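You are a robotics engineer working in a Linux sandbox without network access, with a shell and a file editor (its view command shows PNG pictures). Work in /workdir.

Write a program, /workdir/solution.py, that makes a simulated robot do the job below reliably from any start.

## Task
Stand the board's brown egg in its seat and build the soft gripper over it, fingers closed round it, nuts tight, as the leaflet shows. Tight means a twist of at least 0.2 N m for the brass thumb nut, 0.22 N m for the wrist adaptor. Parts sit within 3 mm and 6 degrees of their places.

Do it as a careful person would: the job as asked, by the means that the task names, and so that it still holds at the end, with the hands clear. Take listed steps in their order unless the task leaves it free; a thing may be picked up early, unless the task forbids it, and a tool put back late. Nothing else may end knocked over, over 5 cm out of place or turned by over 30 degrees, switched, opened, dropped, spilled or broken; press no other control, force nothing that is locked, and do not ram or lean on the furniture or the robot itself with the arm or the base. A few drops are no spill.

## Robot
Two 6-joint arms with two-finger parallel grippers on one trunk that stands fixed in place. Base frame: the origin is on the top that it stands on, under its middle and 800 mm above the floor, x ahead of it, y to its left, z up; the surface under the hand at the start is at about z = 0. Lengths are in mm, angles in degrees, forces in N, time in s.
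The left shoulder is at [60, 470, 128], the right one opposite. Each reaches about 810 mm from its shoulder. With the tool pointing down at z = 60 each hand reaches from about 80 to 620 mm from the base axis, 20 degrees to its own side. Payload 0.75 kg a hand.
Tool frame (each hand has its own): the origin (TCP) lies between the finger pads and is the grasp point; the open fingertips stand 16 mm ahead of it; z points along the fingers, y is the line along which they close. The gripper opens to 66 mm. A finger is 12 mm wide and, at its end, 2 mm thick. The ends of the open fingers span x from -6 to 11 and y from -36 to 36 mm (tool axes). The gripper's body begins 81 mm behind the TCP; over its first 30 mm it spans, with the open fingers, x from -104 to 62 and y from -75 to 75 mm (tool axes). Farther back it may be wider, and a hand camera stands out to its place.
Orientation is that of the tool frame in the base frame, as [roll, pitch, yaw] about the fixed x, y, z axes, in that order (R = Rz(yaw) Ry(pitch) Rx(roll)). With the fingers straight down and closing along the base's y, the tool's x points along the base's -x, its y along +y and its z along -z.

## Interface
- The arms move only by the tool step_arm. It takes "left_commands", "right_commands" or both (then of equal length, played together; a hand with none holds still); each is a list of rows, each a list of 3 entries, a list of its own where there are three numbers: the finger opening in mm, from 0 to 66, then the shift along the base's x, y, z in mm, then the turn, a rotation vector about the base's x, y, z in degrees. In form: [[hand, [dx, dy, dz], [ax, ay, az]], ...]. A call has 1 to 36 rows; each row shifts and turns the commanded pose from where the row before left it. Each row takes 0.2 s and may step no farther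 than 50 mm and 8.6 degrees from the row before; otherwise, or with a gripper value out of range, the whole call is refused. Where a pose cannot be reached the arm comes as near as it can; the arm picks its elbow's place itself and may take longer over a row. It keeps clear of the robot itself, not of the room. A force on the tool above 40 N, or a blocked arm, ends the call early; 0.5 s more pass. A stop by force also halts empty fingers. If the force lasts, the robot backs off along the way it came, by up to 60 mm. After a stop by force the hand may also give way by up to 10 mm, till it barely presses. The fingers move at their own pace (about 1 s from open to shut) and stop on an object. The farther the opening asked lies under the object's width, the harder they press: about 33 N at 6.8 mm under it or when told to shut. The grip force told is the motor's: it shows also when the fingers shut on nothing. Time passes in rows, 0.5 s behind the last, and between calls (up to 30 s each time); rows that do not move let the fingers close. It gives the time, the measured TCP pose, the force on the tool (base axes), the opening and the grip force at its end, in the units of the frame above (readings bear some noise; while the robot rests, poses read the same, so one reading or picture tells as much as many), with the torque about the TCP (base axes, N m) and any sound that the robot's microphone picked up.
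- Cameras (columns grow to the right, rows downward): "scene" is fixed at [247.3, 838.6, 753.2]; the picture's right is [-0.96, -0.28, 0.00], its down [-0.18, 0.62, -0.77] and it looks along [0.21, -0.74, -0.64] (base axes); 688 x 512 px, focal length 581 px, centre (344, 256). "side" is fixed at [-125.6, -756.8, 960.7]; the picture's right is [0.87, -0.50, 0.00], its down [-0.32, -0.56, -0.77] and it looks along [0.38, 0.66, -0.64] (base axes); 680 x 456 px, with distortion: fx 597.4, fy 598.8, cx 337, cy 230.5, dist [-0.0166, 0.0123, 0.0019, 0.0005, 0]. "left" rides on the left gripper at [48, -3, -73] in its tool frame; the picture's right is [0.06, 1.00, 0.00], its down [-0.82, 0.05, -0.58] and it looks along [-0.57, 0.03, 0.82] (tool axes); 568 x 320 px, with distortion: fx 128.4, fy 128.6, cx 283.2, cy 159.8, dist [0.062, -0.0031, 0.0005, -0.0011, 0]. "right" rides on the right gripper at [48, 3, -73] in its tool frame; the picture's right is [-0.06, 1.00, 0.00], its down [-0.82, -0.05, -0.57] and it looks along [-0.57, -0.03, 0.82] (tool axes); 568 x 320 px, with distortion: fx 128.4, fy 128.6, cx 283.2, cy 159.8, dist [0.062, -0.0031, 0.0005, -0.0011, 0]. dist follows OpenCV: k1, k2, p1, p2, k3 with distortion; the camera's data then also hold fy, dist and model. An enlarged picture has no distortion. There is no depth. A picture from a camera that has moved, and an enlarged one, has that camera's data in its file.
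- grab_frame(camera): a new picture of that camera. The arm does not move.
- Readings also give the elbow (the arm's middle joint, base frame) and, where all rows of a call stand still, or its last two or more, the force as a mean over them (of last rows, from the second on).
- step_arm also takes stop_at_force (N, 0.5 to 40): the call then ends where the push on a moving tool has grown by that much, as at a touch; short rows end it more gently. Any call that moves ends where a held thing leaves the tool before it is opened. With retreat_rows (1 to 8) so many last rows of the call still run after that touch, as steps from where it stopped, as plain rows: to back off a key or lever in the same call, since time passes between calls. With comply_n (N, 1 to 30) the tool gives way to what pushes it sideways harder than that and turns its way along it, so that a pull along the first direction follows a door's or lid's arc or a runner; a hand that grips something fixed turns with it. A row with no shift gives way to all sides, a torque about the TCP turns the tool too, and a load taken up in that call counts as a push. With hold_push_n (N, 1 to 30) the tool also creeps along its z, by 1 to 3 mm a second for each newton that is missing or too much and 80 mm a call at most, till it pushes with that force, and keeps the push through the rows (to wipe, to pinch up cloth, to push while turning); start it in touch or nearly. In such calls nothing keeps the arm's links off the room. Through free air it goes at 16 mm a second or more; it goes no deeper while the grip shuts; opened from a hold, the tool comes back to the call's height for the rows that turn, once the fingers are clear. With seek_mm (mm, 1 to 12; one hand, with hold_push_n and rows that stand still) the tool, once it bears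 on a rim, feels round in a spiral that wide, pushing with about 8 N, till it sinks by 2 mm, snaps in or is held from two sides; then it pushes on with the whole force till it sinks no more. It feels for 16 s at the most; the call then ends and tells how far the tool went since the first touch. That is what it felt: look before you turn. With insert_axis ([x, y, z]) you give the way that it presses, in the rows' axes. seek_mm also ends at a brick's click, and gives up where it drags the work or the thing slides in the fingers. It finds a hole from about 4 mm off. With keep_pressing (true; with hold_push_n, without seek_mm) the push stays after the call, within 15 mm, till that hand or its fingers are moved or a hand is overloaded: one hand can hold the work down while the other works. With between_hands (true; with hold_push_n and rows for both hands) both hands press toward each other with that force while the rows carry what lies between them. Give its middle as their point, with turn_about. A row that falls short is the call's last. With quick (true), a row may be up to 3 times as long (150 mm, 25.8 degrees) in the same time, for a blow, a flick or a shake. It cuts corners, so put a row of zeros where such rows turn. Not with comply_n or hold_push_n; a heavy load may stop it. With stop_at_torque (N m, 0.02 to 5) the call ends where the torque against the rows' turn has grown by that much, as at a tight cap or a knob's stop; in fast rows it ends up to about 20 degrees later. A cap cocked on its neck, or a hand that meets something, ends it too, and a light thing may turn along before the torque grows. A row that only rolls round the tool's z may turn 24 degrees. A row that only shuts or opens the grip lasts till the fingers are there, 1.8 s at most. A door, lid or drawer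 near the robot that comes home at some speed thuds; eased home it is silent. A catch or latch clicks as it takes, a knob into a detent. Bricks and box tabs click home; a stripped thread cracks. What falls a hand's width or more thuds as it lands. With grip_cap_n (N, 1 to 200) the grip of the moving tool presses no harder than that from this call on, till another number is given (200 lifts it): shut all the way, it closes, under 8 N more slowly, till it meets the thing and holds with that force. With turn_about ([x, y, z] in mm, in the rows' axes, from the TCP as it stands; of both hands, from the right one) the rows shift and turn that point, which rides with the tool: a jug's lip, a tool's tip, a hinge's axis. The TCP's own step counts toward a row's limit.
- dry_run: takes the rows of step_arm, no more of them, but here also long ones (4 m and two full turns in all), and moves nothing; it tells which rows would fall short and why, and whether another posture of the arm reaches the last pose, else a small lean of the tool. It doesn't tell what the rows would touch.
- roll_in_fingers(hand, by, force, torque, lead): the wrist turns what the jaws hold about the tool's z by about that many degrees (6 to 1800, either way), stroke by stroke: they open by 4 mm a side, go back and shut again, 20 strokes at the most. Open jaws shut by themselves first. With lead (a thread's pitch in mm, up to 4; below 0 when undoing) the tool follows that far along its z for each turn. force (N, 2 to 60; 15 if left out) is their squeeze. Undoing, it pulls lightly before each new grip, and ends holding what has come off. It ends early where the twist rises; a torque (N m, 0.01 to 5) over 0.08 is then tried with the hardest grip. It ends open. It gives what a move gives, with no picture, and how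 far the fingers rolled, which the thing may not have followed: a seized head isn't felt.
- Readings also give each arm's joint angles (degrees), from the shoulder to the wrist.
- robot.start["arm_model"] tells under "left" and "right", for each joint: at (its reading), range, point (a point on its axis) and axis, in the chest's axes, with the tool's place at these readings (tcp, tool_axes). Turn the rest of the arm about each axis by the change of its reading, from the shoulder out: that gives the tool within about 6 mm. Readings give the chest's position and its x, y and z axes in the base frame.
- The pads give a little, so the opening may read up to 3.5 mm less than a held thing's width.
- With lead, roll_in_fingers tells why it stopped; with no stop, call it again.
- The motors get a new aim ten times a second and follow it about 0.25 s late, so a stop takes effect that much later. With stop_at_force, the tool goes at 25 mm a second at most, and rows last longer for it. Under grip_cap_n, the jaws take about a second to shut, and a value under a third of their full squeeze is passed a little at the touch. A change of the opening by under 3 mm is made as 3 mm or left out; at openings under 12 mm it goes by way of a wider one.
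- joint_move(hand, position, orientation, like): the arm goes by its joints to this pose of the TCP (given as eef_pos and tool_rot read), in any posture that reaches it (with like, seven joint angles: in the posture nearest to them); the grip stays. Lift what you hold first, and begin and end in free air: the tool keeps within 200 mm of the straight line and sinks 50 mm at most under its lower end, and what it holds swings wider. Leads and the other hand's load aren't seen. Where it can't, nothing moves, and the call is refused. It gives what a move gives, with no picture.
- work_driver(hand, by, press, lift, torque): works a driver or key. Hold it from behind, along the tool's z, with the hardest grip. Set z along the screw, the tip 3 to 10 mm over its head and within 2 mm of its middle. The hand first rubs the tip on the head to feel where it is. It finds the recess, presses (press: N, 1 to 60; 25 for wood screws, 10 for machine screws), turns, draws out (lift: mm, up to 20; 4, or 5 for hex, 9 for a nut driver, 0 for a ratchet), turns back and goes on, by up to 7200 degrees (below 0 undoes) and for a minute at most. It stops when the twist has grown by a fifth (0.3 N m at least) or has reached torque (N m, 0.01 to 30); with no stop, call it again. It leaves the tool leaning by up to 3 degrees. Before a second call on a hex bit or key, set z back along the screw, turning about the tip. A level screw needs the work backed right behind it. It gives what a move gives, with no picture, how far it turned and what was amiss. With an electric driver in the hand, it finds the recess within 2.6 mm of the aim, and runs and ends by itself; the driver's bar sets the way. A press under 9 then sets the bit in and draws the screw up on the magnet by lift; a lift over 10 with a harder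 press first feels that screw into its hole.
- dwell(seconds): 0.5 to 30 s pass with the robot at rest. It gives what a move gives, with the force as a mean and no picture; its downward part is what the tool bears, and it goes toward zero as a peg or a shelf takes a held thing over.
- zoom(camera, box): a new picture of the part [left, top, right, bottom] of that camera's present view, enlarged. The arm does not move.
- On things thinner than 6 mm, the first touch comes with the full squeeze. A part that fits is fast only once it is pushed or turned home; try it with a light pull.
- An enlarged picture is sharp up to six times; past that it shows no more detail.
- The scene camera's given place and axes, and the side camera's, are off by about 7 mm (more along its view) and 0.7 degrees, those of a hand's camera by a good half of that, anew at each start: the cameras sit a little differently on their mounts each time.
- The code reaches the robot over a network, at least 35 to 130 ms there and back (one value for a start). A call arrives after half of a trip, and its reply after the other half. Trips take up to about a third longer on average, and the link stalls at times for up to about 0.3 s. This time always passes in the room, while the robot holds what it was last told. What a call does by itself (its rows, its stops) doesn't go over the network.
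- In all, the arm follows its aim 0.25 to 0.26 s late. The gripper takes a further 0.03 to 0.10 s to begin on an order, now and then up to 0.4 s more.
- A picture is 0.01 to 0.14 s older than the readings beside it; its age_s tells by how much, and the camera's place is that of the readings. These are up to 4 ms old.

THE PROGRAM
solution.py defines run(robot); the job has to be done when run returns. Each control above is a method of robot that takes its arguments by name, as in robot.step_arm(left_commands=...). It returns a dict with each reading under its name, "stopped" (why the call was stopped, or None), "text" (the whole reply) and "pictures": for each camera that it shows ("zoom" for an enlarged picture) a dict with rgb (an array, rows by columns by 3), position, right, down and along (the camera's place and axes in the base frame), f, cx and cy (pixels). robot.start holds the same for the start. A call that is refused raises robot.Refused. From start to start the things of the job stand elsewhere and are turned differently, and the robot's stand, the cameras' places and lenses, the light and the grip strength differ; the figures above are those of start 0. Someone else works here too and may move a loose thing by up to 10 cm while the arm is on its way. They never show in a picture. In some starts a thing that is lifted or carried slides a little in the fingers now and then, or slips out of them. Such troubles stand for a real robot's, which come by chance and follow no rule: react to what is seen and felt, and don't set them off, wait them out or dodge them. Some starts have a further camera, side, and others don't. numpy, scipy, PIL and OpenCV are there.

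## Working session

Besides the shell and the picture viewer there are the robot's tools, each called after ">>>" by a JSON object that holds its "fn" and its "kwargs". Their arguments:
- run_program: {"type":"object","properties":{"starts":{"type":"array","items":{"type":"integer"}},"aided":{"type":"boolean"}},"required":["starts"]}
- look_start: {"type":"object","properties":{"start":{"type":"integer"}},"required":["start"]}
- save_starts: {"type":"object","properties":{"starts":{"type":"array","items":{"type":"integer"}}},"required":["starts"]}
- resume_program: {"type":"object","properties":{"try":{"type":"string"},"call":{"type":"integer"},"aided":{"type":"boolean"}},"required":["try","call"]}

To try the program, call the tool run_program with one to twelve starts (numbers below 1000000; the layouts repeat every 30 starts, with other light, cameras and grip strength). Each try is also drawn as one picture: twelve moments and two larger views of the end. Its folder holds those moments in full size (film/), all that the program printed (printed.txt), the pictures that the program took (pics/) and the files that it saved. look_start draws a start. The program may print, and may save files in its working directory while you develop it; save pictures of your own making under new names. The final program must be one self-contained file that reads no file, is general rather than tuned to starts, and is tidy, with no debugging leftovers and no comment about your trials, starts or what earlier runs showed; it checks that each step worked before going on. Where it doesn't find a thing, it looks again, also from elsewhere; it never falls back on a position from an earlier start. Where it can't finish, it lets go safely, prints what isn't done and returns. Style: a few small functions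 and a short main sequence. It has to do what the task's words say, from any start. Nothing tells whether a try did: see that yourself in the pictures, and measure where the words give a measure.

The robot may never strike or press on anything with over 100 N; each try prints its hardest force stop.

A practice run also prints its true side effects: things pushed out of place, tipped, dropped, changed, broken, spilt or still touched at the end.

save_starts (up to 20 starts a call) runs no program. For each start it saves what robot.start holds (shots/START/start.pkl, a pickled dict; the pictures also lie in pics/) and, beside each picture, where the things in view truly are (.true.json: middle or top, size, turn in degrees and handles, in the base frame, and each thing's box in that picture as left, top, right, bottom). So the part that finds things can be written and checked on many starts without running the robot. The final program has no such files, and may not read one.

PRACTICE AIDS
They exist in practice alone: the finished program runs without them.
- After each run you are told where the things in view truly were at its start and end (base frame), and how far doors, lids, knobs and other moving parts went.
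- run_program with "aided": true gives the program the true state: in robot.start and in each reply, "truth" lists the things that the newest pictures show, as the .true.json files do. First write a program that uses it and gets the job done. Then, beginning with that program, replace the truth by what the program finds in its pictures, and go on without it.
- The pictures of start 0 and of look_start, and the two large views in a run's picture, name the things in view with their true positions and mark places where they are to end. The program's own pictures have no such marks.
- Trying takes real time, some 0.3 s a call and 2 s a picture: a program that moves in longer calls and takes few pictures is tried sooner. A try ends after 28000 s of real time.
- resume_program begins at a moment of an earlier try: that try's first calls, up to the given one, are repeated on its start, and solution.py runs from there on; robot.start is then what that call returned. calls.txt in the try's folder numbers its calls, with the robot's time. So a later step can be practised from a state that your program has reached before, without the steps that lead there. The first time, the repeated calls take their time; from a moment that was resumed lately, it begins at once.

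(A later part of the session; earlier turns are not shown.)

```bash
cd /workdir; wc -l src/*; cat dev/config.py; cat src/j_job.py src/h_parts.py
```

```text
   134 src/a_geometry.py
   244 src/b_shapes.py
   258 src/c_vision.py
    86 src/d_belief.py
   254 src/e_arm.py
    95 src/f_space.py
   268 src/g_cell.py
   205 src/h_parts.py
   474 src/i_handling.py
   128 src/j_job.py
  2146 total
LIMIT = 3600
TIGHT = {92: .7, 95: .7, 98: .9}.get(START, .48)
# ----------------------------------------------------------------------------------------------- the job

TRIES = 8


def look_round(cell, centre, reach):
    """Surveys the ground round a point, and adds the parts found there."""
    search(cell, cell.survey(spots_near(cell, centre, reach, 30) + 8 * Z), spots_near(cell, centre, reach, 4))


def begin(cell):
    cell.find_station()
    for slot in RACK_SLOTS:
        Part(cell, KINDS['finger'], cell.board.world() @ pose(at=(*slot, 122))).sure = True
    for arm in cell.arms:
        cell.go(arm, PARKED)
    look_round(cell, cell.board.world()[:3, 3], 400)
    cell.begun = True


def loose_parts(cell, kind):
    """The parts of a kind that are still to be fitted. If none is known, they are looked for."""
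    for centre, reach in [(place, 130) for other, place in cell.refuted if other is kind][-1:] + [
            (cell.board.world()[:3, 3], 520), (None, None)]:
        parts = [part for part in cell.parts if part.kind is kind and not part.placed]
        if kind.shape is EGG:
            parts = [egg for egg in parts if norm(egg.local[:2, 3] - SPARE_EGG) > 35]
        if parts:
            return parts
        if reach:
            look_round(cell, centre, reach)
    raise Setback(f'no {kind.name} is to be seen')


def choose(cell, kind, site):
    """The part to fit next: one that has got to the site already, or else the easiest."""
    parts = loose_parts(cell, kind)
    parts = [part for part in parts if norm(site.gap(part)) < 30] or parts
    part = easiest(cell, parts, site)[-1] if len(parts) > 1 else parts[0]
    if not part.sure:
        confirm(cell, part)
    return part


def assume_in(cell, part, site):
    """Takes a part to be on the line of its site, as far in as it was felt to go."""
    T = pose(at=-max(site.shortfall(part), 0) * site.axis()) @ site.world()[-1]
    part.parent, part.local, part.sure = site.base, inv(site.base.world()) @ T, False
    cell.belief.reset(part, part.kind.doubt(1.5, 2.5))


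def inspect(cell, part, site):
    """Makes sure, from several sides if need be, that a part sits in its place."""
    arm, views, seen = max(cell.arms, key=lambda arm: effort(arm.q, PARKED)), [], []
    for camera in cell.fixed * (part.shape is EGG):
        cell.observe(part, cell.snap(camera, part.centre(), 60), .62)
    for _ in range(4):
        centre, radius = part.centre(), part.kind.size + 25
        views.append(cell.examine(centre, radius, views, [part]) if views else cell.look(arm, centre, radius))
        cell.review(views[-1], site.base)
        if cell.observe(part, views[-1], .57, NUDGED):
            seen.append(views[-1])
            allowed = (1.2, 3) if len(views) < 2 else (2, 4.5) if cell.mishaps < 2 else (2.7, 5.5)
            if len(seen) > (part.shape is EGG) and np.less(site.misfit(part), allowed).all() and endwise(part, seen) > 5:
                return
    raise Setback(f'the {part.kind.name} does not sit right')


def recover(cell, site):
    """Leaves both hands empty and clear after a setback, and finds board and stand again."""
    cell.regain()
    for arm in cell.arms:
        if arm.load is not None:
            unload(cell, arm, site)
        elif cell.clearance(arm)(arm.q) < 10:
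            arm.set_jaws(max(arm.width + 8, arm.opening))
            arm.glide(pose(), arm.world(), backed(arm.world(), 20), 10)


def fit(cell, name, base, way, skill, finish=None, **options):
    """Fits one part and checks it. A threaded part is set on by the skill, and then finished."""
    site = Site(base, way)
    for cell.mishaps in range(TRIES):
        try:
            if cell.mishaps:
                recover(cell, site)
            part = choose(cell, KINDS[name], site)
            if not (finish and site.holds(part)):
                arm, turned_site = fetch(cell, part, site)
                skill(cell, arm, turned_site, **options)
                release(cell, arm, base)
            assume_in(cell, part, site)
            if finish:
                finish(cell, part)
            inspect(cell, part, site)
            part.placed = True
            return part
        except (Setback, ValueError, cell.robot.Refused) as trouble:
            print(f'Once more: {trouble}.')
    recover(cell, site)
    raise Setback(f'the {name} is not fitted')


def build(cell):
    stand = cell.stand
    fit(cell, 'seat', stand, along(Z, [25, 12]), insert)
    fit(cell, 'egg', stand, along(Z, [38, 31.7]), nestle)
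    palm = fit(cell, 'palm', stand, along(Z, [177, 152]), insert)
    for post in POSTS:
        fit(cell, 'nut', stand, pose(at=(*post, 0)) @ along(Z, [177, 160]), insert, screw, forces=[2])
    slot = pose(at=np.array([(90, 0, 8.7), (69, 0, 8.7), (40, 0, 8.7)]))
    fingers = [fit(cell, 'finger', palm, about(Z, bearing) @ slot, slide) for bearing in (180, 60, -60)]
    for finger in fingers:
        fit(cell, 'ring', finger, along(Z, [38, 16]), insert, forces=[7, 10])
    fit(cell, 'manifold', palm, about(Z, 60) @ along(Z, [61, 32.5]), insert, forces=[4, 12])
    adaptor = fit(cell, 'adaptor', palm, along(Z, [61, 44.5]), insert, screw, forces=[2])
    fit(cell, 'coupling', adaptor, along(Z, [48, 33]), insert, forces=[7, 16])


def run(robot):
    cell = Cell(robot)
    try:
        begin(cell)
        build(cell)
    except Setback as trouble:
        print(f'Not finished: {trouble}, and the leaflet\'s later steps are not done.')
    for arm in cell.arms:
        cell.go(arm, PARKED)
# ------------------------------------------------------------------------------------------- loose parts

PINCH = np.array([4.1, 0, 15.25])
ANY_WAY = swing(Z, directions(48))
FACE_UP = combine(swing(Z, np.r_[[Z], np.c_[arc(.4, 0, 288, step=72), np.ones(5)]]), about(Z, np.arange(0, 120, 12)))
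FALLEN = combine(combine(about(Z, np.arange(0, 360, 15)), about(Y, [75, 90, 105])), about(Z, [0, 90, 180, 270]))
ASKEW = combine(about(Z, np.arange(0, 360, 7.5)), about(X, [0, -8, 8, -16, 16, -25, 25]))
ROUND, THREEFOLD, ALL_ROUND = about(Z, np.arange(0, 360, 15)), about(Z, [0, 120, 240]), np.arange(-180, 180, 10)


def pinches(points, leans, depth=4, spins=(0,), cost=0):
    """Tool poses that close along y on these points, leaning from straight above, each with a cost."""
    tools, costs = [], []
    for rank, point in enumerate(points):
        for lean in leans:
            past = depth * max(abs(np.sin(np.radians(lean))), .25)
            tools.append(about(Z, spins) @ pose((0, 180 - lean, 0), point) @ pose(at=past * Z - PINCH))
            costs += [cost + .6 * rank] * len(spins)
    return [(np.vstack(tools), np.array(costs))]


def face_pinches(height):
    """Tool poses that close on the two ends of a round part, whose middle is at this height."""
    (tools, costs), = pinches(np.outer((0, 4, -4), X), [0], spins=(0, 180), cost=2)
    return [(along(Z, height) @ about(X, 90) @ tools, costs)]


class Kind:
    """What parts of one kind look like, and how they can be held.

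    They are spotted as patches of a tint. A token is what tells their two ends apart. A part that is less than
    caught mm from its place stays there when it is let go.
    """

    def __init__(self, name, shape, count, tint, patch, width, squeeze, grips, caught, symmetry=ROUND, poses=None,
                 token=None, soft=False):
        self.name, self.shape, self.count, self.tint, self.patch = name, shape, count, tint, patch
        self.width, self.squeeze, self.caught, self.symmetry = width, squeeze, caught, symmetry
        self.token, self.soft, self.round, self.gape, self.ajar = token, soft, len(symmetry) > 3, width + 11, width + 5
        self.grips, self.costs = map(np.concatenate, zip(*grips))
        self.waist, self.size = .46 * min(shape.points[:, 2].max(), 33), 30 if shape is FINGER else shape.radius
        self.poses = (ANY_WAY if self.round else FACE_UP) @ pose(at=-shape.middle) if poses is None else poses

    def doubt(self, shift, turn):
        return loose(self.shape.middle, shift, np.broadcast_to(turn, 3) * (1, 1, not self.round))

    def girth(self, grip):
        """The width on which a grip closes."""
        if self.shape is not FINGER:
            return self.width if abs(grip[2, 1]) < .7 else np.ptp(self.shape.points[:, 2])
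        return 8 if move(grip, PINCH)[2] > 16 else abs(grip[:2, 1]) @ (21.4, 27)


KINDS = {kind.name: kind for kind in [
    Kind('palm', PALM, 1, 'white', 32, 18, 200, pinches([19 * Z], range(-45, 46, 15), spins=range(0, 120, 15)), 10,
         THREEFOLD),
    Kind('manifold', MANIFOLD, 1, 'white', 22, 22, 200, pinches([(32, 0, 6), (32, 0, 8)], range(-40, 41, 10)), 7,
         THREEFOLD),
    Kind('egg', EGG, 2, 'shell', 24, 43, 15, pinches([26 * Z], [*ALL_ROUND, 75, 85], 5), 3, token=EGG),
    Kind('seat', SEAT, 1, 'black', 19, 36, 10, pinches(np.outer((20, 23, 16), Z), [*ALL_ROUND, 65, 75]), 5,
         token=SEAT_FOOT, soft=True),
    Kind('adaptor', ADAPTOR, 1, 'metal', 21, 42, 22, pinches(np.outer((13, 22), Z), ALL_ROUND), 9.5),
    Kind('coupling', COUPLING, 1, 'blue', 9, 16, 200, pinches(np.outer((19, 21), Z), ALL_ROUND, 3.5), 7),
    Kind('nut', NUT, 3, 'brass', 12, 25.5, 32, pinches(np.outer((10, 11.5, 8.5), Z), ALL_ROUND, 3.5) + face_pinches(7.5), 9.5),
    Kind('ring', RING, 3, 'blue', 8, 16, 8, pinches(np.outer((5, 6.5, 7.5), Z), ALL_ROUND, 3) + face_pinches(5), 11,
         np.r_[ROUND, ROUND @ pivot(5 * Z, about(X, 180))], soft=True),
    Kind('finger', FINGER, 3, 'brass', 8, 27, 200, pinches([7 * Z], range(-70, 71, 10), spins=(0, 90, 180, 270))
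         + pinches([24 * Z], range(-60, 61, 10), spins=range(0, 360, 15), cost=4), 14, pose()[None],
         FALLEN @ along(Z, -25), soft=True)]}


class Part(Thing):
    def __init__(self, cell, kind, T):
        super().__init__(kind.shape, inv(cell.board.world()) @ T, cell.board)
        self.kind, self.placed, self.sure = kind, False, False
        cell.parts.append(cell.belief.reset(self, kind.doubt(3, 5)))

    def centre(self):
        return move(self.world(), self.shape.middle)

    def drift(self, scale):
        """A held part may slide or turn between the fingers. A fitted one has only a little play."""
        if not isinstance(self.parent, Arm):
            return self.kind.doubt(*scale * np.array((.1, .1) if self.placed else (.8, 1.5)))
        keep = np.diag([1, 1, 1, 1, 1, not self.kind.round]) * scale
        return keep @ loose(inv(self.local) @ pose(at=PINCH), (1.2, .2, 1.2), (2, 4, 2)) @ keep


def ground(points):
    """The height of board, mat or table under points in the board's frame."""
    return np.select([within(BOARD_EDGE, points), within(FOAM_EDGE, points)], [0, -8], -23)


def spots_near(cell, centre, reach, step):
    """Points on the ground round a point, as far as things may lie."""
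    spots = grid(rect(-320, 320, -420, 420), step)
    spots[:, 2] = ground(spots)
    spots = move(cell.board.world(), spots)
    return spots[norm((spots - centre)[:, :2], axis=1) < reach]


def proposals(kind, views, spots):
    """The places, best first, where the views show patches of a kind's tint and size."""
    centres = spots + min(kind.patch, kind.shape.middle[2]) * Z
    shown = [view.shows(spots + 14 * Z) for view in views]
    scores = sum(seen * view.patches(kind.tint, centres, kind.patch) for view, seen in zip(views, shown))
    scores = scores / (np.sum(shown, 0) + .4)
    while scores.max() > .1:
        best = centres[scores.argmax()]
        yield best
        scores[norm(centres - best, axis=1) < 1.8 * kind.patch] = 0


def best_views(views, centre, count=3):
    """The few views that show a point best, from different sides."""
    probes, chosen = centre + 6 * directions(9), []
    views = [(view, view.shows(probes).mean()) for view in views]
    for _ in range(count):
        worth = [seen * scale_of([view], centre) ** .5 * min([40] + [
            angle(view.pose[:3, 3] - centre, other.pose[:3, 3] - centre) for other in chosen]) for view, seen in views]
        if max(worth) > .1:
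            chosen.append(views[np.argmax(worth)][0])
    return chosen


def candidates(cell, kind, views, spots, count):
    """Fits of a kind in the likeliest places, best first."""
    views, found = [cell.refresh(view) for view in views], []
    for centre in islice(proposals(kind, views, spots), count):
        chosen = best_views(views, centre)
        if chosen:
            found.append(identify(kind.shape, kind.poses, centre, chosen))
    return sorted(found, key=lambda item: -item[0])


def search(cell, views, spots):
    """Adds the parts that are still unaccounted for, as far as these views show them."""
    for kind in KINDS.values():
        missing = kind.count - sum(part.kind is kind for part in cell.parts)
        refuted, found = [place for other, place in cell.refuted if other is kind], []
        for evidence, fit, _ in candidates(cell, kind, views, spots, (missing + 3 + len(refuted[-3:])) * (missing > 0)):
            centre = move(fit.pose, kind.shape.middle)
            found.append((evidence * .4 ** sum(norm(centre - place) < 12 for place in refuted), centre, fit.pose))
        for evidence, centre, T in sorted(found, key=lambda item: -item[0]):
            apart = all(norm(centre - part.centre()) > .6 * (kind.patch + part.kind.patch) for part in cell.parts)
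            if missing and evidence > .8 and apart:
                Part(cell, kind, T)
                missing -= 1


def end_for_end(kind, T):
    return T @ pivot(kind.shape.middle, about(X, 180))


def endwise(part, views):
    """How much better the views agree with a part as it is believed to lie than with the same part end for end."""
    kind, total = part.kind, 0
    if kind.token is None:
        return np.inf
    for view in views:
        for sign, T in ((1, part.world()), (-1, end_for_end(kind, part.world()))):
            T = refine(kind.shape, T, kind.doubt(2, 2), [view], part).pose
            fit = refine(kind.token, T, kind.doubt(.3, .3), [view], part, (1.5, 1))
            total += sign * (fit.score - .5) * fit.seen
    return total


def strike_off(cell, part):
    cell.parts.remove(part)
    cell.refuted.append((part.kind, part.centre()))


def level(cell, part):
    """A round part that nearly stands on one of its ends does so exactly."""
    axis = part.local[:3, 2]
    if part.kind.round and abs(axis[2]) > .99 and part.centre()[2] < BOARD_TOP + part.shape.radius + 3:
        part.local = pivot(move(part.local, part.shape.middle), swing(axis, np.sign(axis[2]) * Z)) @ part.local
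        cell.belief.reset(part, part.kind.doubt(1, .7))


def confirm(cell, part):
    """Looks at a loose part closely from two sides, or more if its ends look alike. If it isn't there, it is struck off."""
    kind, T, centre, views = part.kind, part.world(), part.centre(), []
    strike_off(cell, part)
    for _ in range(2):
        views.append(cell.examine(centre, kind.size + 18, views))
    spots, rivals = spots_near(cell, centre, 15 + kind.patch, 2), [kind] + [
        other for other in KINDS.values() if other is not kind and other.tint == kind.tint == 'blue']
    found = [(item, rival) for rival in rivals for item in candidates(cell, rival, views, spots, 2)]
    found.append((identify(kind.shape, pose(at=-centre) @ np.array([T, end_for_end(kind, T)]), centre, views), kind))
    (_, fit, likeness), rival = max(found, key=lambda pair: pair[0][0])
    if rival is not kind or fit.score < .52 or likeness < .3:
        raise Setback(f'the {kind.name} is not where it was seen')
    cell.refuted.pop()
    part.parent, part.local = cell.board, inv(cell.board.world()) @ fit.pose
    cell.parts.append(cell.belief.reset(part, kind.doubt(1.5, 2.5)))
    while len(views) < 5 and abs(endwise(part, views)) < 8:
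        views.append(cell.examine(centre, kind.size + 18, views, [part]))
    if endwise(part, views) < 0:
        part.local = end_for_end(kind, part.local)
    cell.observe(part, views[-1])
    level(cell, part)
    part.sure = True
```

```bash
cd /workdir; cat src/i_handling.py
```

```text
# ---------------------------------------------------------------------------------------------- handling

RACK_WAY = pose(at=np.array([(-46, 0, 2), (0, 0, 2), (0, 0, 0)]))
STEP, TIGHT = 7.5, .48
BACKS = np.array([0, 8, 20, 35, 50, 75, 100, 130])


class Site(namedtuple('Site', 'base way')):
    """A place for a part, as the last of a way of poses in the frame of a thing."""

    def world(self):
        return self.base.world() @ self.way

    def axis(self):
        """The direction of the way's last stretch."""
        return unit(np.diff(self.world()[-2:, :3, 3], axis=0)[0])

    def tolerance(self):
        return np.r_[.4 + .8 * abs(self.axis() @ self.world()[-1, :3, :3]), 1.5, 1.5, 2]

    def matching(self, part):
        """The same site, turned as nearly like the part as its symmetry allows."""
        offsets = twist(inv(self.world()[-1] @ part.kind.symmetry) @ part.world())
        return Site(self.base, self.way @ part.kind.symmetry[norm(offsets[:, 3:], axis=1).argmin()])

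    def gap(self, part):
        return move(self.matching(part).world()[-1], part.shape.middle) - part.centre()

    def shortfall(self, part):
        return self.gap(part) @ self.axis()

    def misfit(self, part):
        """How far a part is from this place, in mm and in degrees."""
        offset = inv(self.matching(part).world()[-1]) @ part.world()
        return norm(self.gap(part)), angle(offset[:3, 2], Z) if part.kind.round else norm(twist(offset)[3:])

    def holds(self, part):
        """Whether a part has gone so far in that it stays."""
        aside = norm(np.cross(self.gap(part), self.axis()))
        return -9 < self.shortfall(part) < part.kind.caught and aside < 4 and self.misfit(part)[1] < 20


def backed(tools, distance):
    """Tool poses drawn back between the fingers' own line and straight up."""
    y, z = tools[..., :3, 1], tools[..., :3, 2]
    return frame(np.eye(3), np.multiply.outer(distance, unit(Z - y * y[..., 2:] - z))) @ tools


def standoffs(arm, tools, clearance, least, slack=0):
    """From how far back the tool poses are best approached, and at what cost. A cramped standoff costs more."""
    backs, costs, tight = np.zeros(len(tools)), np.full(len(tools), np.inf), np.zeros(len(tools))
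    left = np.arange(len(tools))
    for back in BACKS:
        q = arm.joints(backed(tools[left], back))
        play = leeway(q) + slack / 3
        left, play, room = left[play > 1], play[play > 1], clearance(q[play > 1]) + slack
        left, play, room = (values[room > .3 + .03 * back] for values in (left, play, room))
        tight[left] = np.maximum(tight[left], (2 + .1 * back) / (room + .5) + 8 / (play + 2))
        free = (room > 15) & (back >= least)
        cost = tight[left] + back / 100 + np.where(free, 0, 10 if back >= 20 else np.inf)
        backs[left[cost < costs[left]]] = back
        costs[left], left = np.minimum(costs[left], cost), left[~free]
    return backs, costs


def reach(cell, arm, part, T, tools, opening, slack=0):
    """Standoffs and costs of these poses of the tool round the part, if that lay at T."""
    found, usable = np.full((2, len(tools)), np.inf), tools[:, 2, 2] < .3
    clearance = cell.clearance(arm, opening, [part], [(part.shape, T)], laden=False)
    found[:, usable] = standoffs(arm, tools[usable], clearance, 50, slack)
    return found


def way_costs(cell, arm, part, way, grips, opening, slack=0, turns=None):
    """The costs of turns and grips for a part that is led along a way of poses, and taken or let go at the last."""
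    held = combine(part.kind.symmetry if turns is None else turns, grips)
    costs = reach(cell, arm, part, way[-1], way[-1] @ held, opening, slack)[1]
    clearance = cell.clearance(arm, part.kind.width, [part], laden=False)
    for T in way[:-1]:
        costs[np.isfinite(costs)] += .5 * standoffs(arm, T @ held[np.isfinite(costs)], clearance, 0, slack)[1]
    return costs.reshape(-1, len(grips))


def rack_sites(cell, part):
    """The free slots of the rack, for a finger that faces either way."""
    others = [inv(cell.board.world()) @ other.world() for other in cell.parts if other is not part]
    return [Site(cell.board, RACK_WAY @ pose((0, 0, yaw), (x - yaw / 25, y, 122)))
            for x, y in RACK_SLOTS if all(norm(T[:3, 3] - (x, y, 122)) > 25 for T in others) for yaw in (0, 180)]


def board_sites(cell, part, turns):
    """Sites on free stretches of the board, for a part in any of these turns."""
    spots = move(cell.board.world(), grid(rect(-95, 130, -270, 280), 15, 9))
    others = np.vstack([move(t.world(), t.shape.points) for t in cell.things() if t is not part])
    room = norm(spots[:, None, :2] - others[others[:, 2] > BOARD_TOP + 3, :2], axis=2).min(1) - part.kind.size
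    room[cell.hidden(spots, spots.mean(0) + 9000 * Z, [part])] = -1
    turns = turns @ pose(at=-part.shape.middle)
    turns = along(Z, BOARD_TOP - move(turns, part.kind.shape.points)[..., 2].min(1)) @ turns
    worth, places = np.minimum(room, 60) - .03 * norm(spots - part.centre(), axis=1) - 99 * (room < 8), []
    while len(places) < len(turns) or len(places) < 5 * len(turns) and worth.max() > -30:
        best = spots[worth.argmax()]
        places += list(pose(at=best * (1, 1, 0)) @ turns)
        worth[norm(spots - best, axis=1) < 110] = -999
    return [Site(cell.board, inv(cell.board.world()) @ along(Z, [12, 0]) @ T) for T in places]


def resting_sites(cell, part):
    """Sites where a part would lie still, to be taken up anew."""
    if part.kind.shape is FINGER:
        return rack_sites(cell, part)
    lying = about(Z, np.arange(0, 360, 45)) @ about(Y, 90)
    return board_sites(cell, part, np.r_[pose()[None], lying] if part.kind.round else about(Z, np.arange(0, 120, 20)))


def way_in(cell, part, site):
    """The poses that lead to where a part is: along its slot or pin if it is in one, in its own frame."""
    for other in [site] + rack_sites(cell, part) * (part.kind.shape is FINGER):
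        way = other.world()[:, :3, 3]
        if norm(other.gap(part)) < min(norm(way[0] - way[-1]) + 15, 30):
            return inv(part.world()) @ pose(at=way - way[-1]) @ part.world()
    return pose()[None]


def plans(cell, part, site):
    """Ever more painstaking plans: the cost, the arm and grip to take a part with, and the site to take it to next.

    In the second it may be put down on the way. In the third the fingers may open less, and close on it askew.
    """
    def costs(way, opening, turns):
        return np.array([way_costs(cell, arm, part, way, kind.grips, opening, 0, turns) for arm in cell.arms])

    def best():
        own = kind.costs + 2 * kind.grips[:, 2, 2] + 5 + 2 * cell.whim(2, len(kind.grips))
        table = np.array([first.min(1)] + ends)
        hops = (table[:, None] + table + own).reshape(len(table), len(table), -1)
        total, after = dijkstra(hops.min(2), indices=1, return_predecessors=True)
        after = max(after[0], 1)
        side, k = divmod(hops[0, after].argmin(), len(kind.grips))
        return total[0], cell.arms[side], turns[first[side, :, k].argmin()] @ kind.grips[k], sites[after - 1], part

    kind, start, turns = part.kind, part.world() @ way_in(cell, part, site), part.kind.symmetry
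    first, sites, ends = costs(start, kind.gape, turns), [site], [costs(site.world(), kind.ajar, turns).min(1)]
    yield best()
    sites += resting_sites(cell, part)
    ends += [costs(other.world(), kind.gape, turns[::1 + kind.round]).min(1) for other in sites[1:]]
    yield best()
    turns = pivot(kind.waist * Z, ASKEW) if kind.round else turns
    first = costs(start, kind.ajar, turns) + 20 * norm(turns[:, 2:3, :2], axis=2)
    yield best()


def easiest(cell, parts, site):
    """The plan for the part that is easiest to bring to a site."""
    options = []
    for enough, more in zip((16, 19, np.inf), zip(*[plans(cell, part, site) for part in parts])):
        options += more
        best = min(options, key=lambda option: option[0])
        if best[0] < enough:
            return best[1:]
    raise Setback(f'no hand gets at the {parts[0].kind.name}')


def opening_for(cell, arm, part, tool):
    """The fingers open well clear of a part if there is room for that."""
    roomy = cell.clearance(arm, part.kind.gape, [part], laden=False)(arm.joints(tool)) > .3
    return part.kind.gape if roomy else part.kind.ajar


def approach(cell, part, arm, grip, fast=False):
    """Brings the open fingers round a part, at this pose of the tool in the part's frame. A loose part must show."""
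    planned = part.world() @ grip
    opening = opening_for(cell, arm, part, planned)
    back = reach(cell, arm, part, part.world(), planned[None], opening, 1)[0, 0] or 20
    arm.set_jaws(opening)
    cell.go(arm, arm.joints(backed(planned, back)))
    stops = [back] + [stop for stop in (45, 18) if stop < back - 15] + [0]
    for stop, after in zip(stops, stops[1:]):
        view = cell.look(arm, part.centre(), part.kind.size + 14)
        if cell.observe(part, view, .53, NUDGED) is False and not fast:
            raise Setback(f'the {part.kind.name} is not where it was')
        if cell.clearance(arm, opening, [part])(arm.joints(part.world() @ grip)) < -3:
            raise Setback(f'there is no room round the {part.kind.name}')
        arm.glide(inv(grip), *backed(part.world() @ grip, [stop, after]) @ inv(grip))
    return back


def pinch(part, arm, grip, tolerance=(1, 1, 1, 2, 2, 2)):
    """Shuts the fingers on a part. Gives the lag of the joints before that."""
    arm.settle(inv(grip), part.world(), np.array(tolerance), 5)
    lag, arm.girth = arm.lag, part.kind.girth(grip)
    arm.set_jaws(0, part.kind.squeeze)
    if not arm.gripping() or arm.width > arm.girth + 2 + part.kind.width * abs(grip[2, 1]):
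        raise Setback(f'the fingers missed the {part.kind.name}')
    return lag


def pick(cell, part, arm, grip):
    """Takes hold of a part. Tells how far to draw back with it."""
    part.sure = False
    back = approach(cell, part, arm, grip)
    pinch(part, arm, grip)
    cell.belief.adopt(part, arm)
    askew = abs(grip[2, 1]) * norm(grip[:2, 1])
    part.local[1, 3] -= move(part.local, move(grip, PINCH))[1]
    arm.load, part.sure = cell.belief.reset(part, part.drift(1) + part.kind.doubt(0, 50 * askew)), True
    return back


def draw_out(cell, arm, site, back=40):
    """Takes the held part out of where it lies."""
    part = arm.load
    way = part.world() @ way_in(cell, part, site)[::-1]
    for start, goal in zip(way, way[1:]):
        arm.glide(part.local, start, goal, 8)
    arm.glide(pose(), arm.world(), backed(arm.world(), back), 20)
    check_load(cell, arm)


def check_load(cell, arm, view=None):
    """Sees how the held part lies in the fingers. Soft parts are squashed between them."""
    part, kind = arm.load, arm.load.kind
    if kind.soft:
        share = (arm.width + .3 + min(kind.squeeze / 33, 1)) / arm.girth
        part.shape = Squashed(kind.shape, part.local[1, :3], np.clip(share, .7, 1))
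    view = view or cell.snap(arm.camera, part.centre(), kind.size + 10)
    if not arm.gripping() or cell.observe(part, view, .5, (.2, 2, 5)) is False and part.sure:
        part.sure = False
        raise Setback(f'the {kind.name} has slipped')


def bring(cell, arm, site):
    """Carries the held part to the last stretch of a site's way. Gives the site, turned to suit the hand."""
    part, grip = arm.load, inv(arm.load.local)
    costs = way_costs(cell, arm, part, site.world(), grip[None], part.kind.ajar, slack=3)
    if np.isinf(costs.min()):
        raise Setback(f'the {part.kind.name} lies wrongly in the fingers')
    site = Site(site.base, site.way @ part.kind.symmetry[costs.argmin()])
    tool = site.world()[0] @ grip
    back = standoffs(arm, tool[None], cell.clearance(arm), 20 * (len(site.way) < 3), 3)[0][0]
    back = back or 60 * (len(site.way) < 3)
    cell.go(arm, arm.joints(backed(tool, back)))
    for k in range(2):
        cell.bearings(cell.snap(arm.camera))
        watch(cell, arm, site)
        way = site.world() @ inv(part.local)
        way = np.r_[backed(way[0], [back, 15, 0] if len(way) < 3 else [back, 0]), way[1:-1]] @ part.local
        arm.glide(part.local, *way[k:k + 2])
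    return site


def watch(cell, arm, site, camera=None):
    """Looks at the held part and at the place that it is to go to. Tells whether that place was seen."""
    part = arm.load
    ends = np.array([part.centre(), move(site.world()[-1], part.shape.middle)])
    view = cell.snap(camera or arm.camera, ends.mean(0), norm(ends[0] - ends[1]) / 2 + part.kind.size + 8)
    if camera is None:
        check_load(cell, arm, view)
        return cell.review(view, site.base)
    return cell.review(view, site.base) and cell.observe(part, view, .62)


def let_go(cell, arm, part):
    """Opens the fingers, and draws them back without brushing the part."""
    tool = arm.world()
    arm.set_jaws(opening_for(cell, arm, part, tool))
    arm.glide(pose(), tool, backed(tool, 6), 3.5)
    back = standoffs(arm, tool[None], cell.clearance(arm, without=[part]), 50, 3)[0][0] or 30
    arm.glide(pose(), *backed(tool, [6, back]), 15)


def release(cell, arm, parent):
    """Leaves the held part on a thing."""
    part, arm.load = arm.load, None
    part.shape, part.sure = part.kind.shape, False
    cell.belief.adopt(part, parent)
    cell.belief.jolt(part, 2)
    let_go(cell, arm, part)


def put_down(cell, arm, site):
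    """Leaves the held part at a resting site. A squashed finger must swell first, or it would fall through the rack."""
    part, site, racked = arm.load, bring(cell, arm, site), len(site.way) == len(RACK_WAY)
    goal = pose(at=2 * racked * Z) @ site.world()[-1]
    arm.glide(part.local, part.world(), pose(at=2 * Z) @ goal, 6)
    arm.settle(part.local, goal, np.array([1, 1, .7, 2, 2, 2]), 3)
    if racked:
        arm.set_jaws(0, 4)
    release(cell, arm, site.base)
    part.sure = racked


def fetch(cell, part, site):
    """Brings a part to a site, with as many changes of grip as that needs. Gives the arm, and the site as turned."""
    for _ in range(4):
        inside, (arm, grip, stop, _) = site.holds(part), easiest(cell, [part], site)
        back = pick(cell, part, arm, grip)
        if inside and stop is site:
            return arm, site.matching(part)
        draw_out(cell, arm, site, back)
        if stop is site:
            return arm, bring(cell, arm, site)
        put_down(cell, arm, stop)
        if not part.sure:
            confirm(cell, part)
    raise Setback(f'the {part.kind.name} does not come into a useful grip')


def unload(cell, arm, site):
    """Empties a hand after a setback. The part stays in its site if it is in, or else is put down."""
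    part = arm.load
    arm.set_jaws(0)
    if arm.width < 1.5:
        arm.load = None
        return strike_off(cell, part)
    if part.sure and site.holds(part):
        return release(cell, arm, site.base)
    part.sure, arm.girth = part.sure and arm.gripping(), min(arm.girth, arm.width + 2)
    draw_out(cell, arm, site)
    hanging = board_sites(cell, part, about(Z, np.arange(0, 360, 45)) @ about(Y, 180) @ frame(part.local[:3, :3], 0 * Z))
    lifted = [[Site(other.base, along(Z, lift) @ other.way) for other in hanging] for lift in (0, 5, 12, 25)]
    for sites in [resting_sites(cell, part) * part.sure] + lifted:
        costs = [way_costs(cell, arm, part, other.world(), inv(part.local)[None], part.kind.gape).min() + cell.whim()
                 for other in sites]
        if np.isfinite(costs).any():
            return put_down(cell, arm, sites[np.argmin(costs)])
    raise Setback(f'there is no room for the {part.kind.name}')


# ---------------------------------------------------------------------------------------------- fitting

def align(cell, arm, site):
    """Looks and corrects till the held part stands exactly before the last stretch of its way."""
    for k in range(3):
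        if not watch(cell, arm, site):
            cell.bearings(cell.snap(arm.camera))
        for camera in cell.fixed:
            watch(cell, arm, site, camera)
        if k and abs(arm.error(arm.load.local, site.world()[-2]) / site.tolerance()).max() < 1.3:
            return
        arm.settle(arm.load.local, site.world()[-2], site.tolerance())


def enter(arm, site, depth=5.5, gate=0):
    """Feeds the held part forward, keeping it on its line. Tells whether it got that deep.

    If it strays from the line before it is through the gate, it goes back to start again.
    """
    start, axis, aim = site.world()[-2], site.axis(), 0
    for _ in range(12 + 3 * gate):
        error = arm.error(arm.load.local, start)
        sunk, astray = error[:3] @ (axis @ start[:3, :3]), abs(error[2]) > 1 and aim < gate + 1
        if gate and astray:
            aim = -.5
        elif sunk > depth:
            return True
        else:
            aim = min(max(aim, sunk) + 1.5, sunk + np.clip((4 - arm.bearing(axis)) / 2, -1, 3.5))
        arm.correct(arm.load.local, pose(at=aim * axis) @ start, site.tolerance())
    return False


def insert(cell, arm, site, forces=(3,)):
    """Pushes the held part home along its way, feeling for the opening if it bears on a rim."""
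    part = arm.load
    for _ in range(3):
        if not site.holds(part):
            align(cell, arm, site)
            if not enter(arm, site):
                arm.feel(site.axis(), 3, 3)
        for force in forces:
            arm.press(site.axis(), force + 2 * min(cell.mishaps, 3))
        arm.ease(site.axis())
        cell.belief.jolt(site.base)
        watch(cell, arm, site)
        if site.holds(part):
            return
        arm.glide(part.local, part.world(), site.world()[-2], 5)
    raise Setback(f'the {part.kind.name} does not go home')


def nestle(cell, arm, site):
    """Stands the egg in its seat."""
    align(cell, arm, site)
    for share in (.4, .7, 1):
        arm.correct(arm.load.local, site.world()[0] @ along(Z, -10 * share), site.tolerance())
    arm.press(-Z, 2)


def slide(cell, arm, site):
    """Slides a finger into its slot. The stand gives way to a push, so only the pictures tell how it goes."""
    part = arm.load
    for height in (0, .8, -.8, 1.5, -1.5):
        if not site.holds(part):
            mouth = Site(site.base, site.way @ along(Z, height))
            align(cell, arm, mouth)
            enter(arm, mouth, 7, 4)
        left, stalls = site.shortfall(part), 0
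        while stalls < 2:
            for stride in np.linspace(0, min(left + 1, 8), 3)[1:]:
                arm.correct(part.local, site.world()[-1] @ along(X, left - stride), site.tolerance())
            cell.belief.jolt(site.base, 3)
            for camera in cell.fixed + [None]:
                watch(cell, arm, site, camera)
            before, left = left, site.shortfall(part)
            if left < 1:
                return
            stalls += before - left < stride / 3
        if left < 2.5:
            return
        arm.glide(part.local, part.world(), site.world()[-2], 5)
        cell.belief.jolt(site.base, 3)
    raise Setback('the finger does not go into its slot')


def best_stroke(cell, arm, part):
    """The best clockwise stroke of a hand round a threaded part: its worth, and the grips along it."""
    clearance, options = cell.clearance(arm, part.kind.gape, [part]), []
    for lean in (0, -10, 10, -17, 17, -24, 24, -32, 32, -40, 40):
        grip = pose((0, 180 - lean, 0), part.kind.waist * Z) @ pose(at=(not lean) * 2 * X - PINCH)
        grips = about(Z, -np.arange(0, 720, STEP)) @ grip
        q = arm.joints(part.world() @ grips)
        good = (leeway(q) > 3) & (clearance(q) > 3) & (abs(q - np.roll(q, 1, 0)).max(1) < 25)
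        run = 0
        for k in range(len(q)):
            run = min(run + 1, 41) * good[k]
            options.append(((run - 1) / (1 + (lean / 17) ** 2), grips[k + 1 - run:k + 1]))
    return max(options, key=lambda option: option[0])


def wind(arm, held, axis, degrees, **options):
    """Turns a frame held by the hand clockwise about the z of another, and leads it onto that axis."""
    start = inv(axis) @ arm.world() @ held
    shares = np.linspace(0, 1, round(degrees / STEP) + 1)[1:]
    off = np.r_[start[:2, 3], .3 + degrees / 330, twist(swing(Z, start[:3, 2]))[3:]]
    path = axis @ untwist(-np.outer(shares, off)) @ pivot(start[:3, 3], about(Z, -degrees * shares)) @ start
    return arm.send(arm.joints(path @ inv(held)), **options)


def tighten(arm, axis):
    """Turns on in small steps till the twist is well over what is asked, friction and all. Tells whether it got tight."""
    twists = []
    while len(twists) < 12 and max(twists, default=0) < TIGHT and max(twists[-2:] * (len(twists) > 2), default=1) > .2:
        turned_on = arm.joints(axis @ about(Z, -2) @ inv(axis) @ arm.world())
        arm.follow(np.array([arm.q, turned_on]), np.array([arm.lag, arm.lag]))
        twists.append(arm.torque[2])
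    return max(twists) > .8 * TIGHT


def screw(cell, part):
    """Runs a threaded part down to its place and tightens it."""
    cell.belief.reset(part, spread(.3, .3, 1.5, 1, 1, 0))
    (_, grips), arm = max([(best_stroke(cell, arm, part), arm) for arm in cell.arms], key=lambda o: o[0][0])
    stroke, home = STEP * (len(grips) - 1), inv(cell.board.world()) @ part.world()
    k = standoffs(arm, part.world() @ grips, cell.clearance(arm, part.kind.gape), 50)[1].argmin()
    approach(cell, part, arm, grips[k], fast=True)
    for _ in range(int(4500 / stroke)):
        arm.set_jaws(part.kind.gape)
        arm.send(arm.joints(part.world() @ grips[:k + 1:2][::-1]), rest=1, quick=True)
        view = cell.snap(arm.camera, part.centre(), 50)
        cell.review(view)
        cell.observe(part, view, .55)
        arm.lag, arm.moored = pinch(part, arm, grips[0], (1.3, 1.3, 2, 3, 3, 5)), True
        axis = part.world()
        held, k = inv(arm.world()) @ axis, len(grips) - 1
        axis[:2, 3] += np.clip((cell.board.world() @ home - axis)[:2, 3] / 3, -1, 1)
        for share in np.array_split(range(k), k // 13 + 1):
            if wind(arm, held, axis, STEP * len(share), stop_at_torque=.12) and tighten(arm, axis):
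                return let_go(cell, arm, part)
        part.local = part.local @ along(Z, -1.1 * stroke / 360)
        cell.belief.loosen(part, spread(.1, .1, .4, .2, .2, 0))
        cell.belief.jolt(part.parent, .6)
    raise Setback(f'the {part.kind.name} does not get tight')
```

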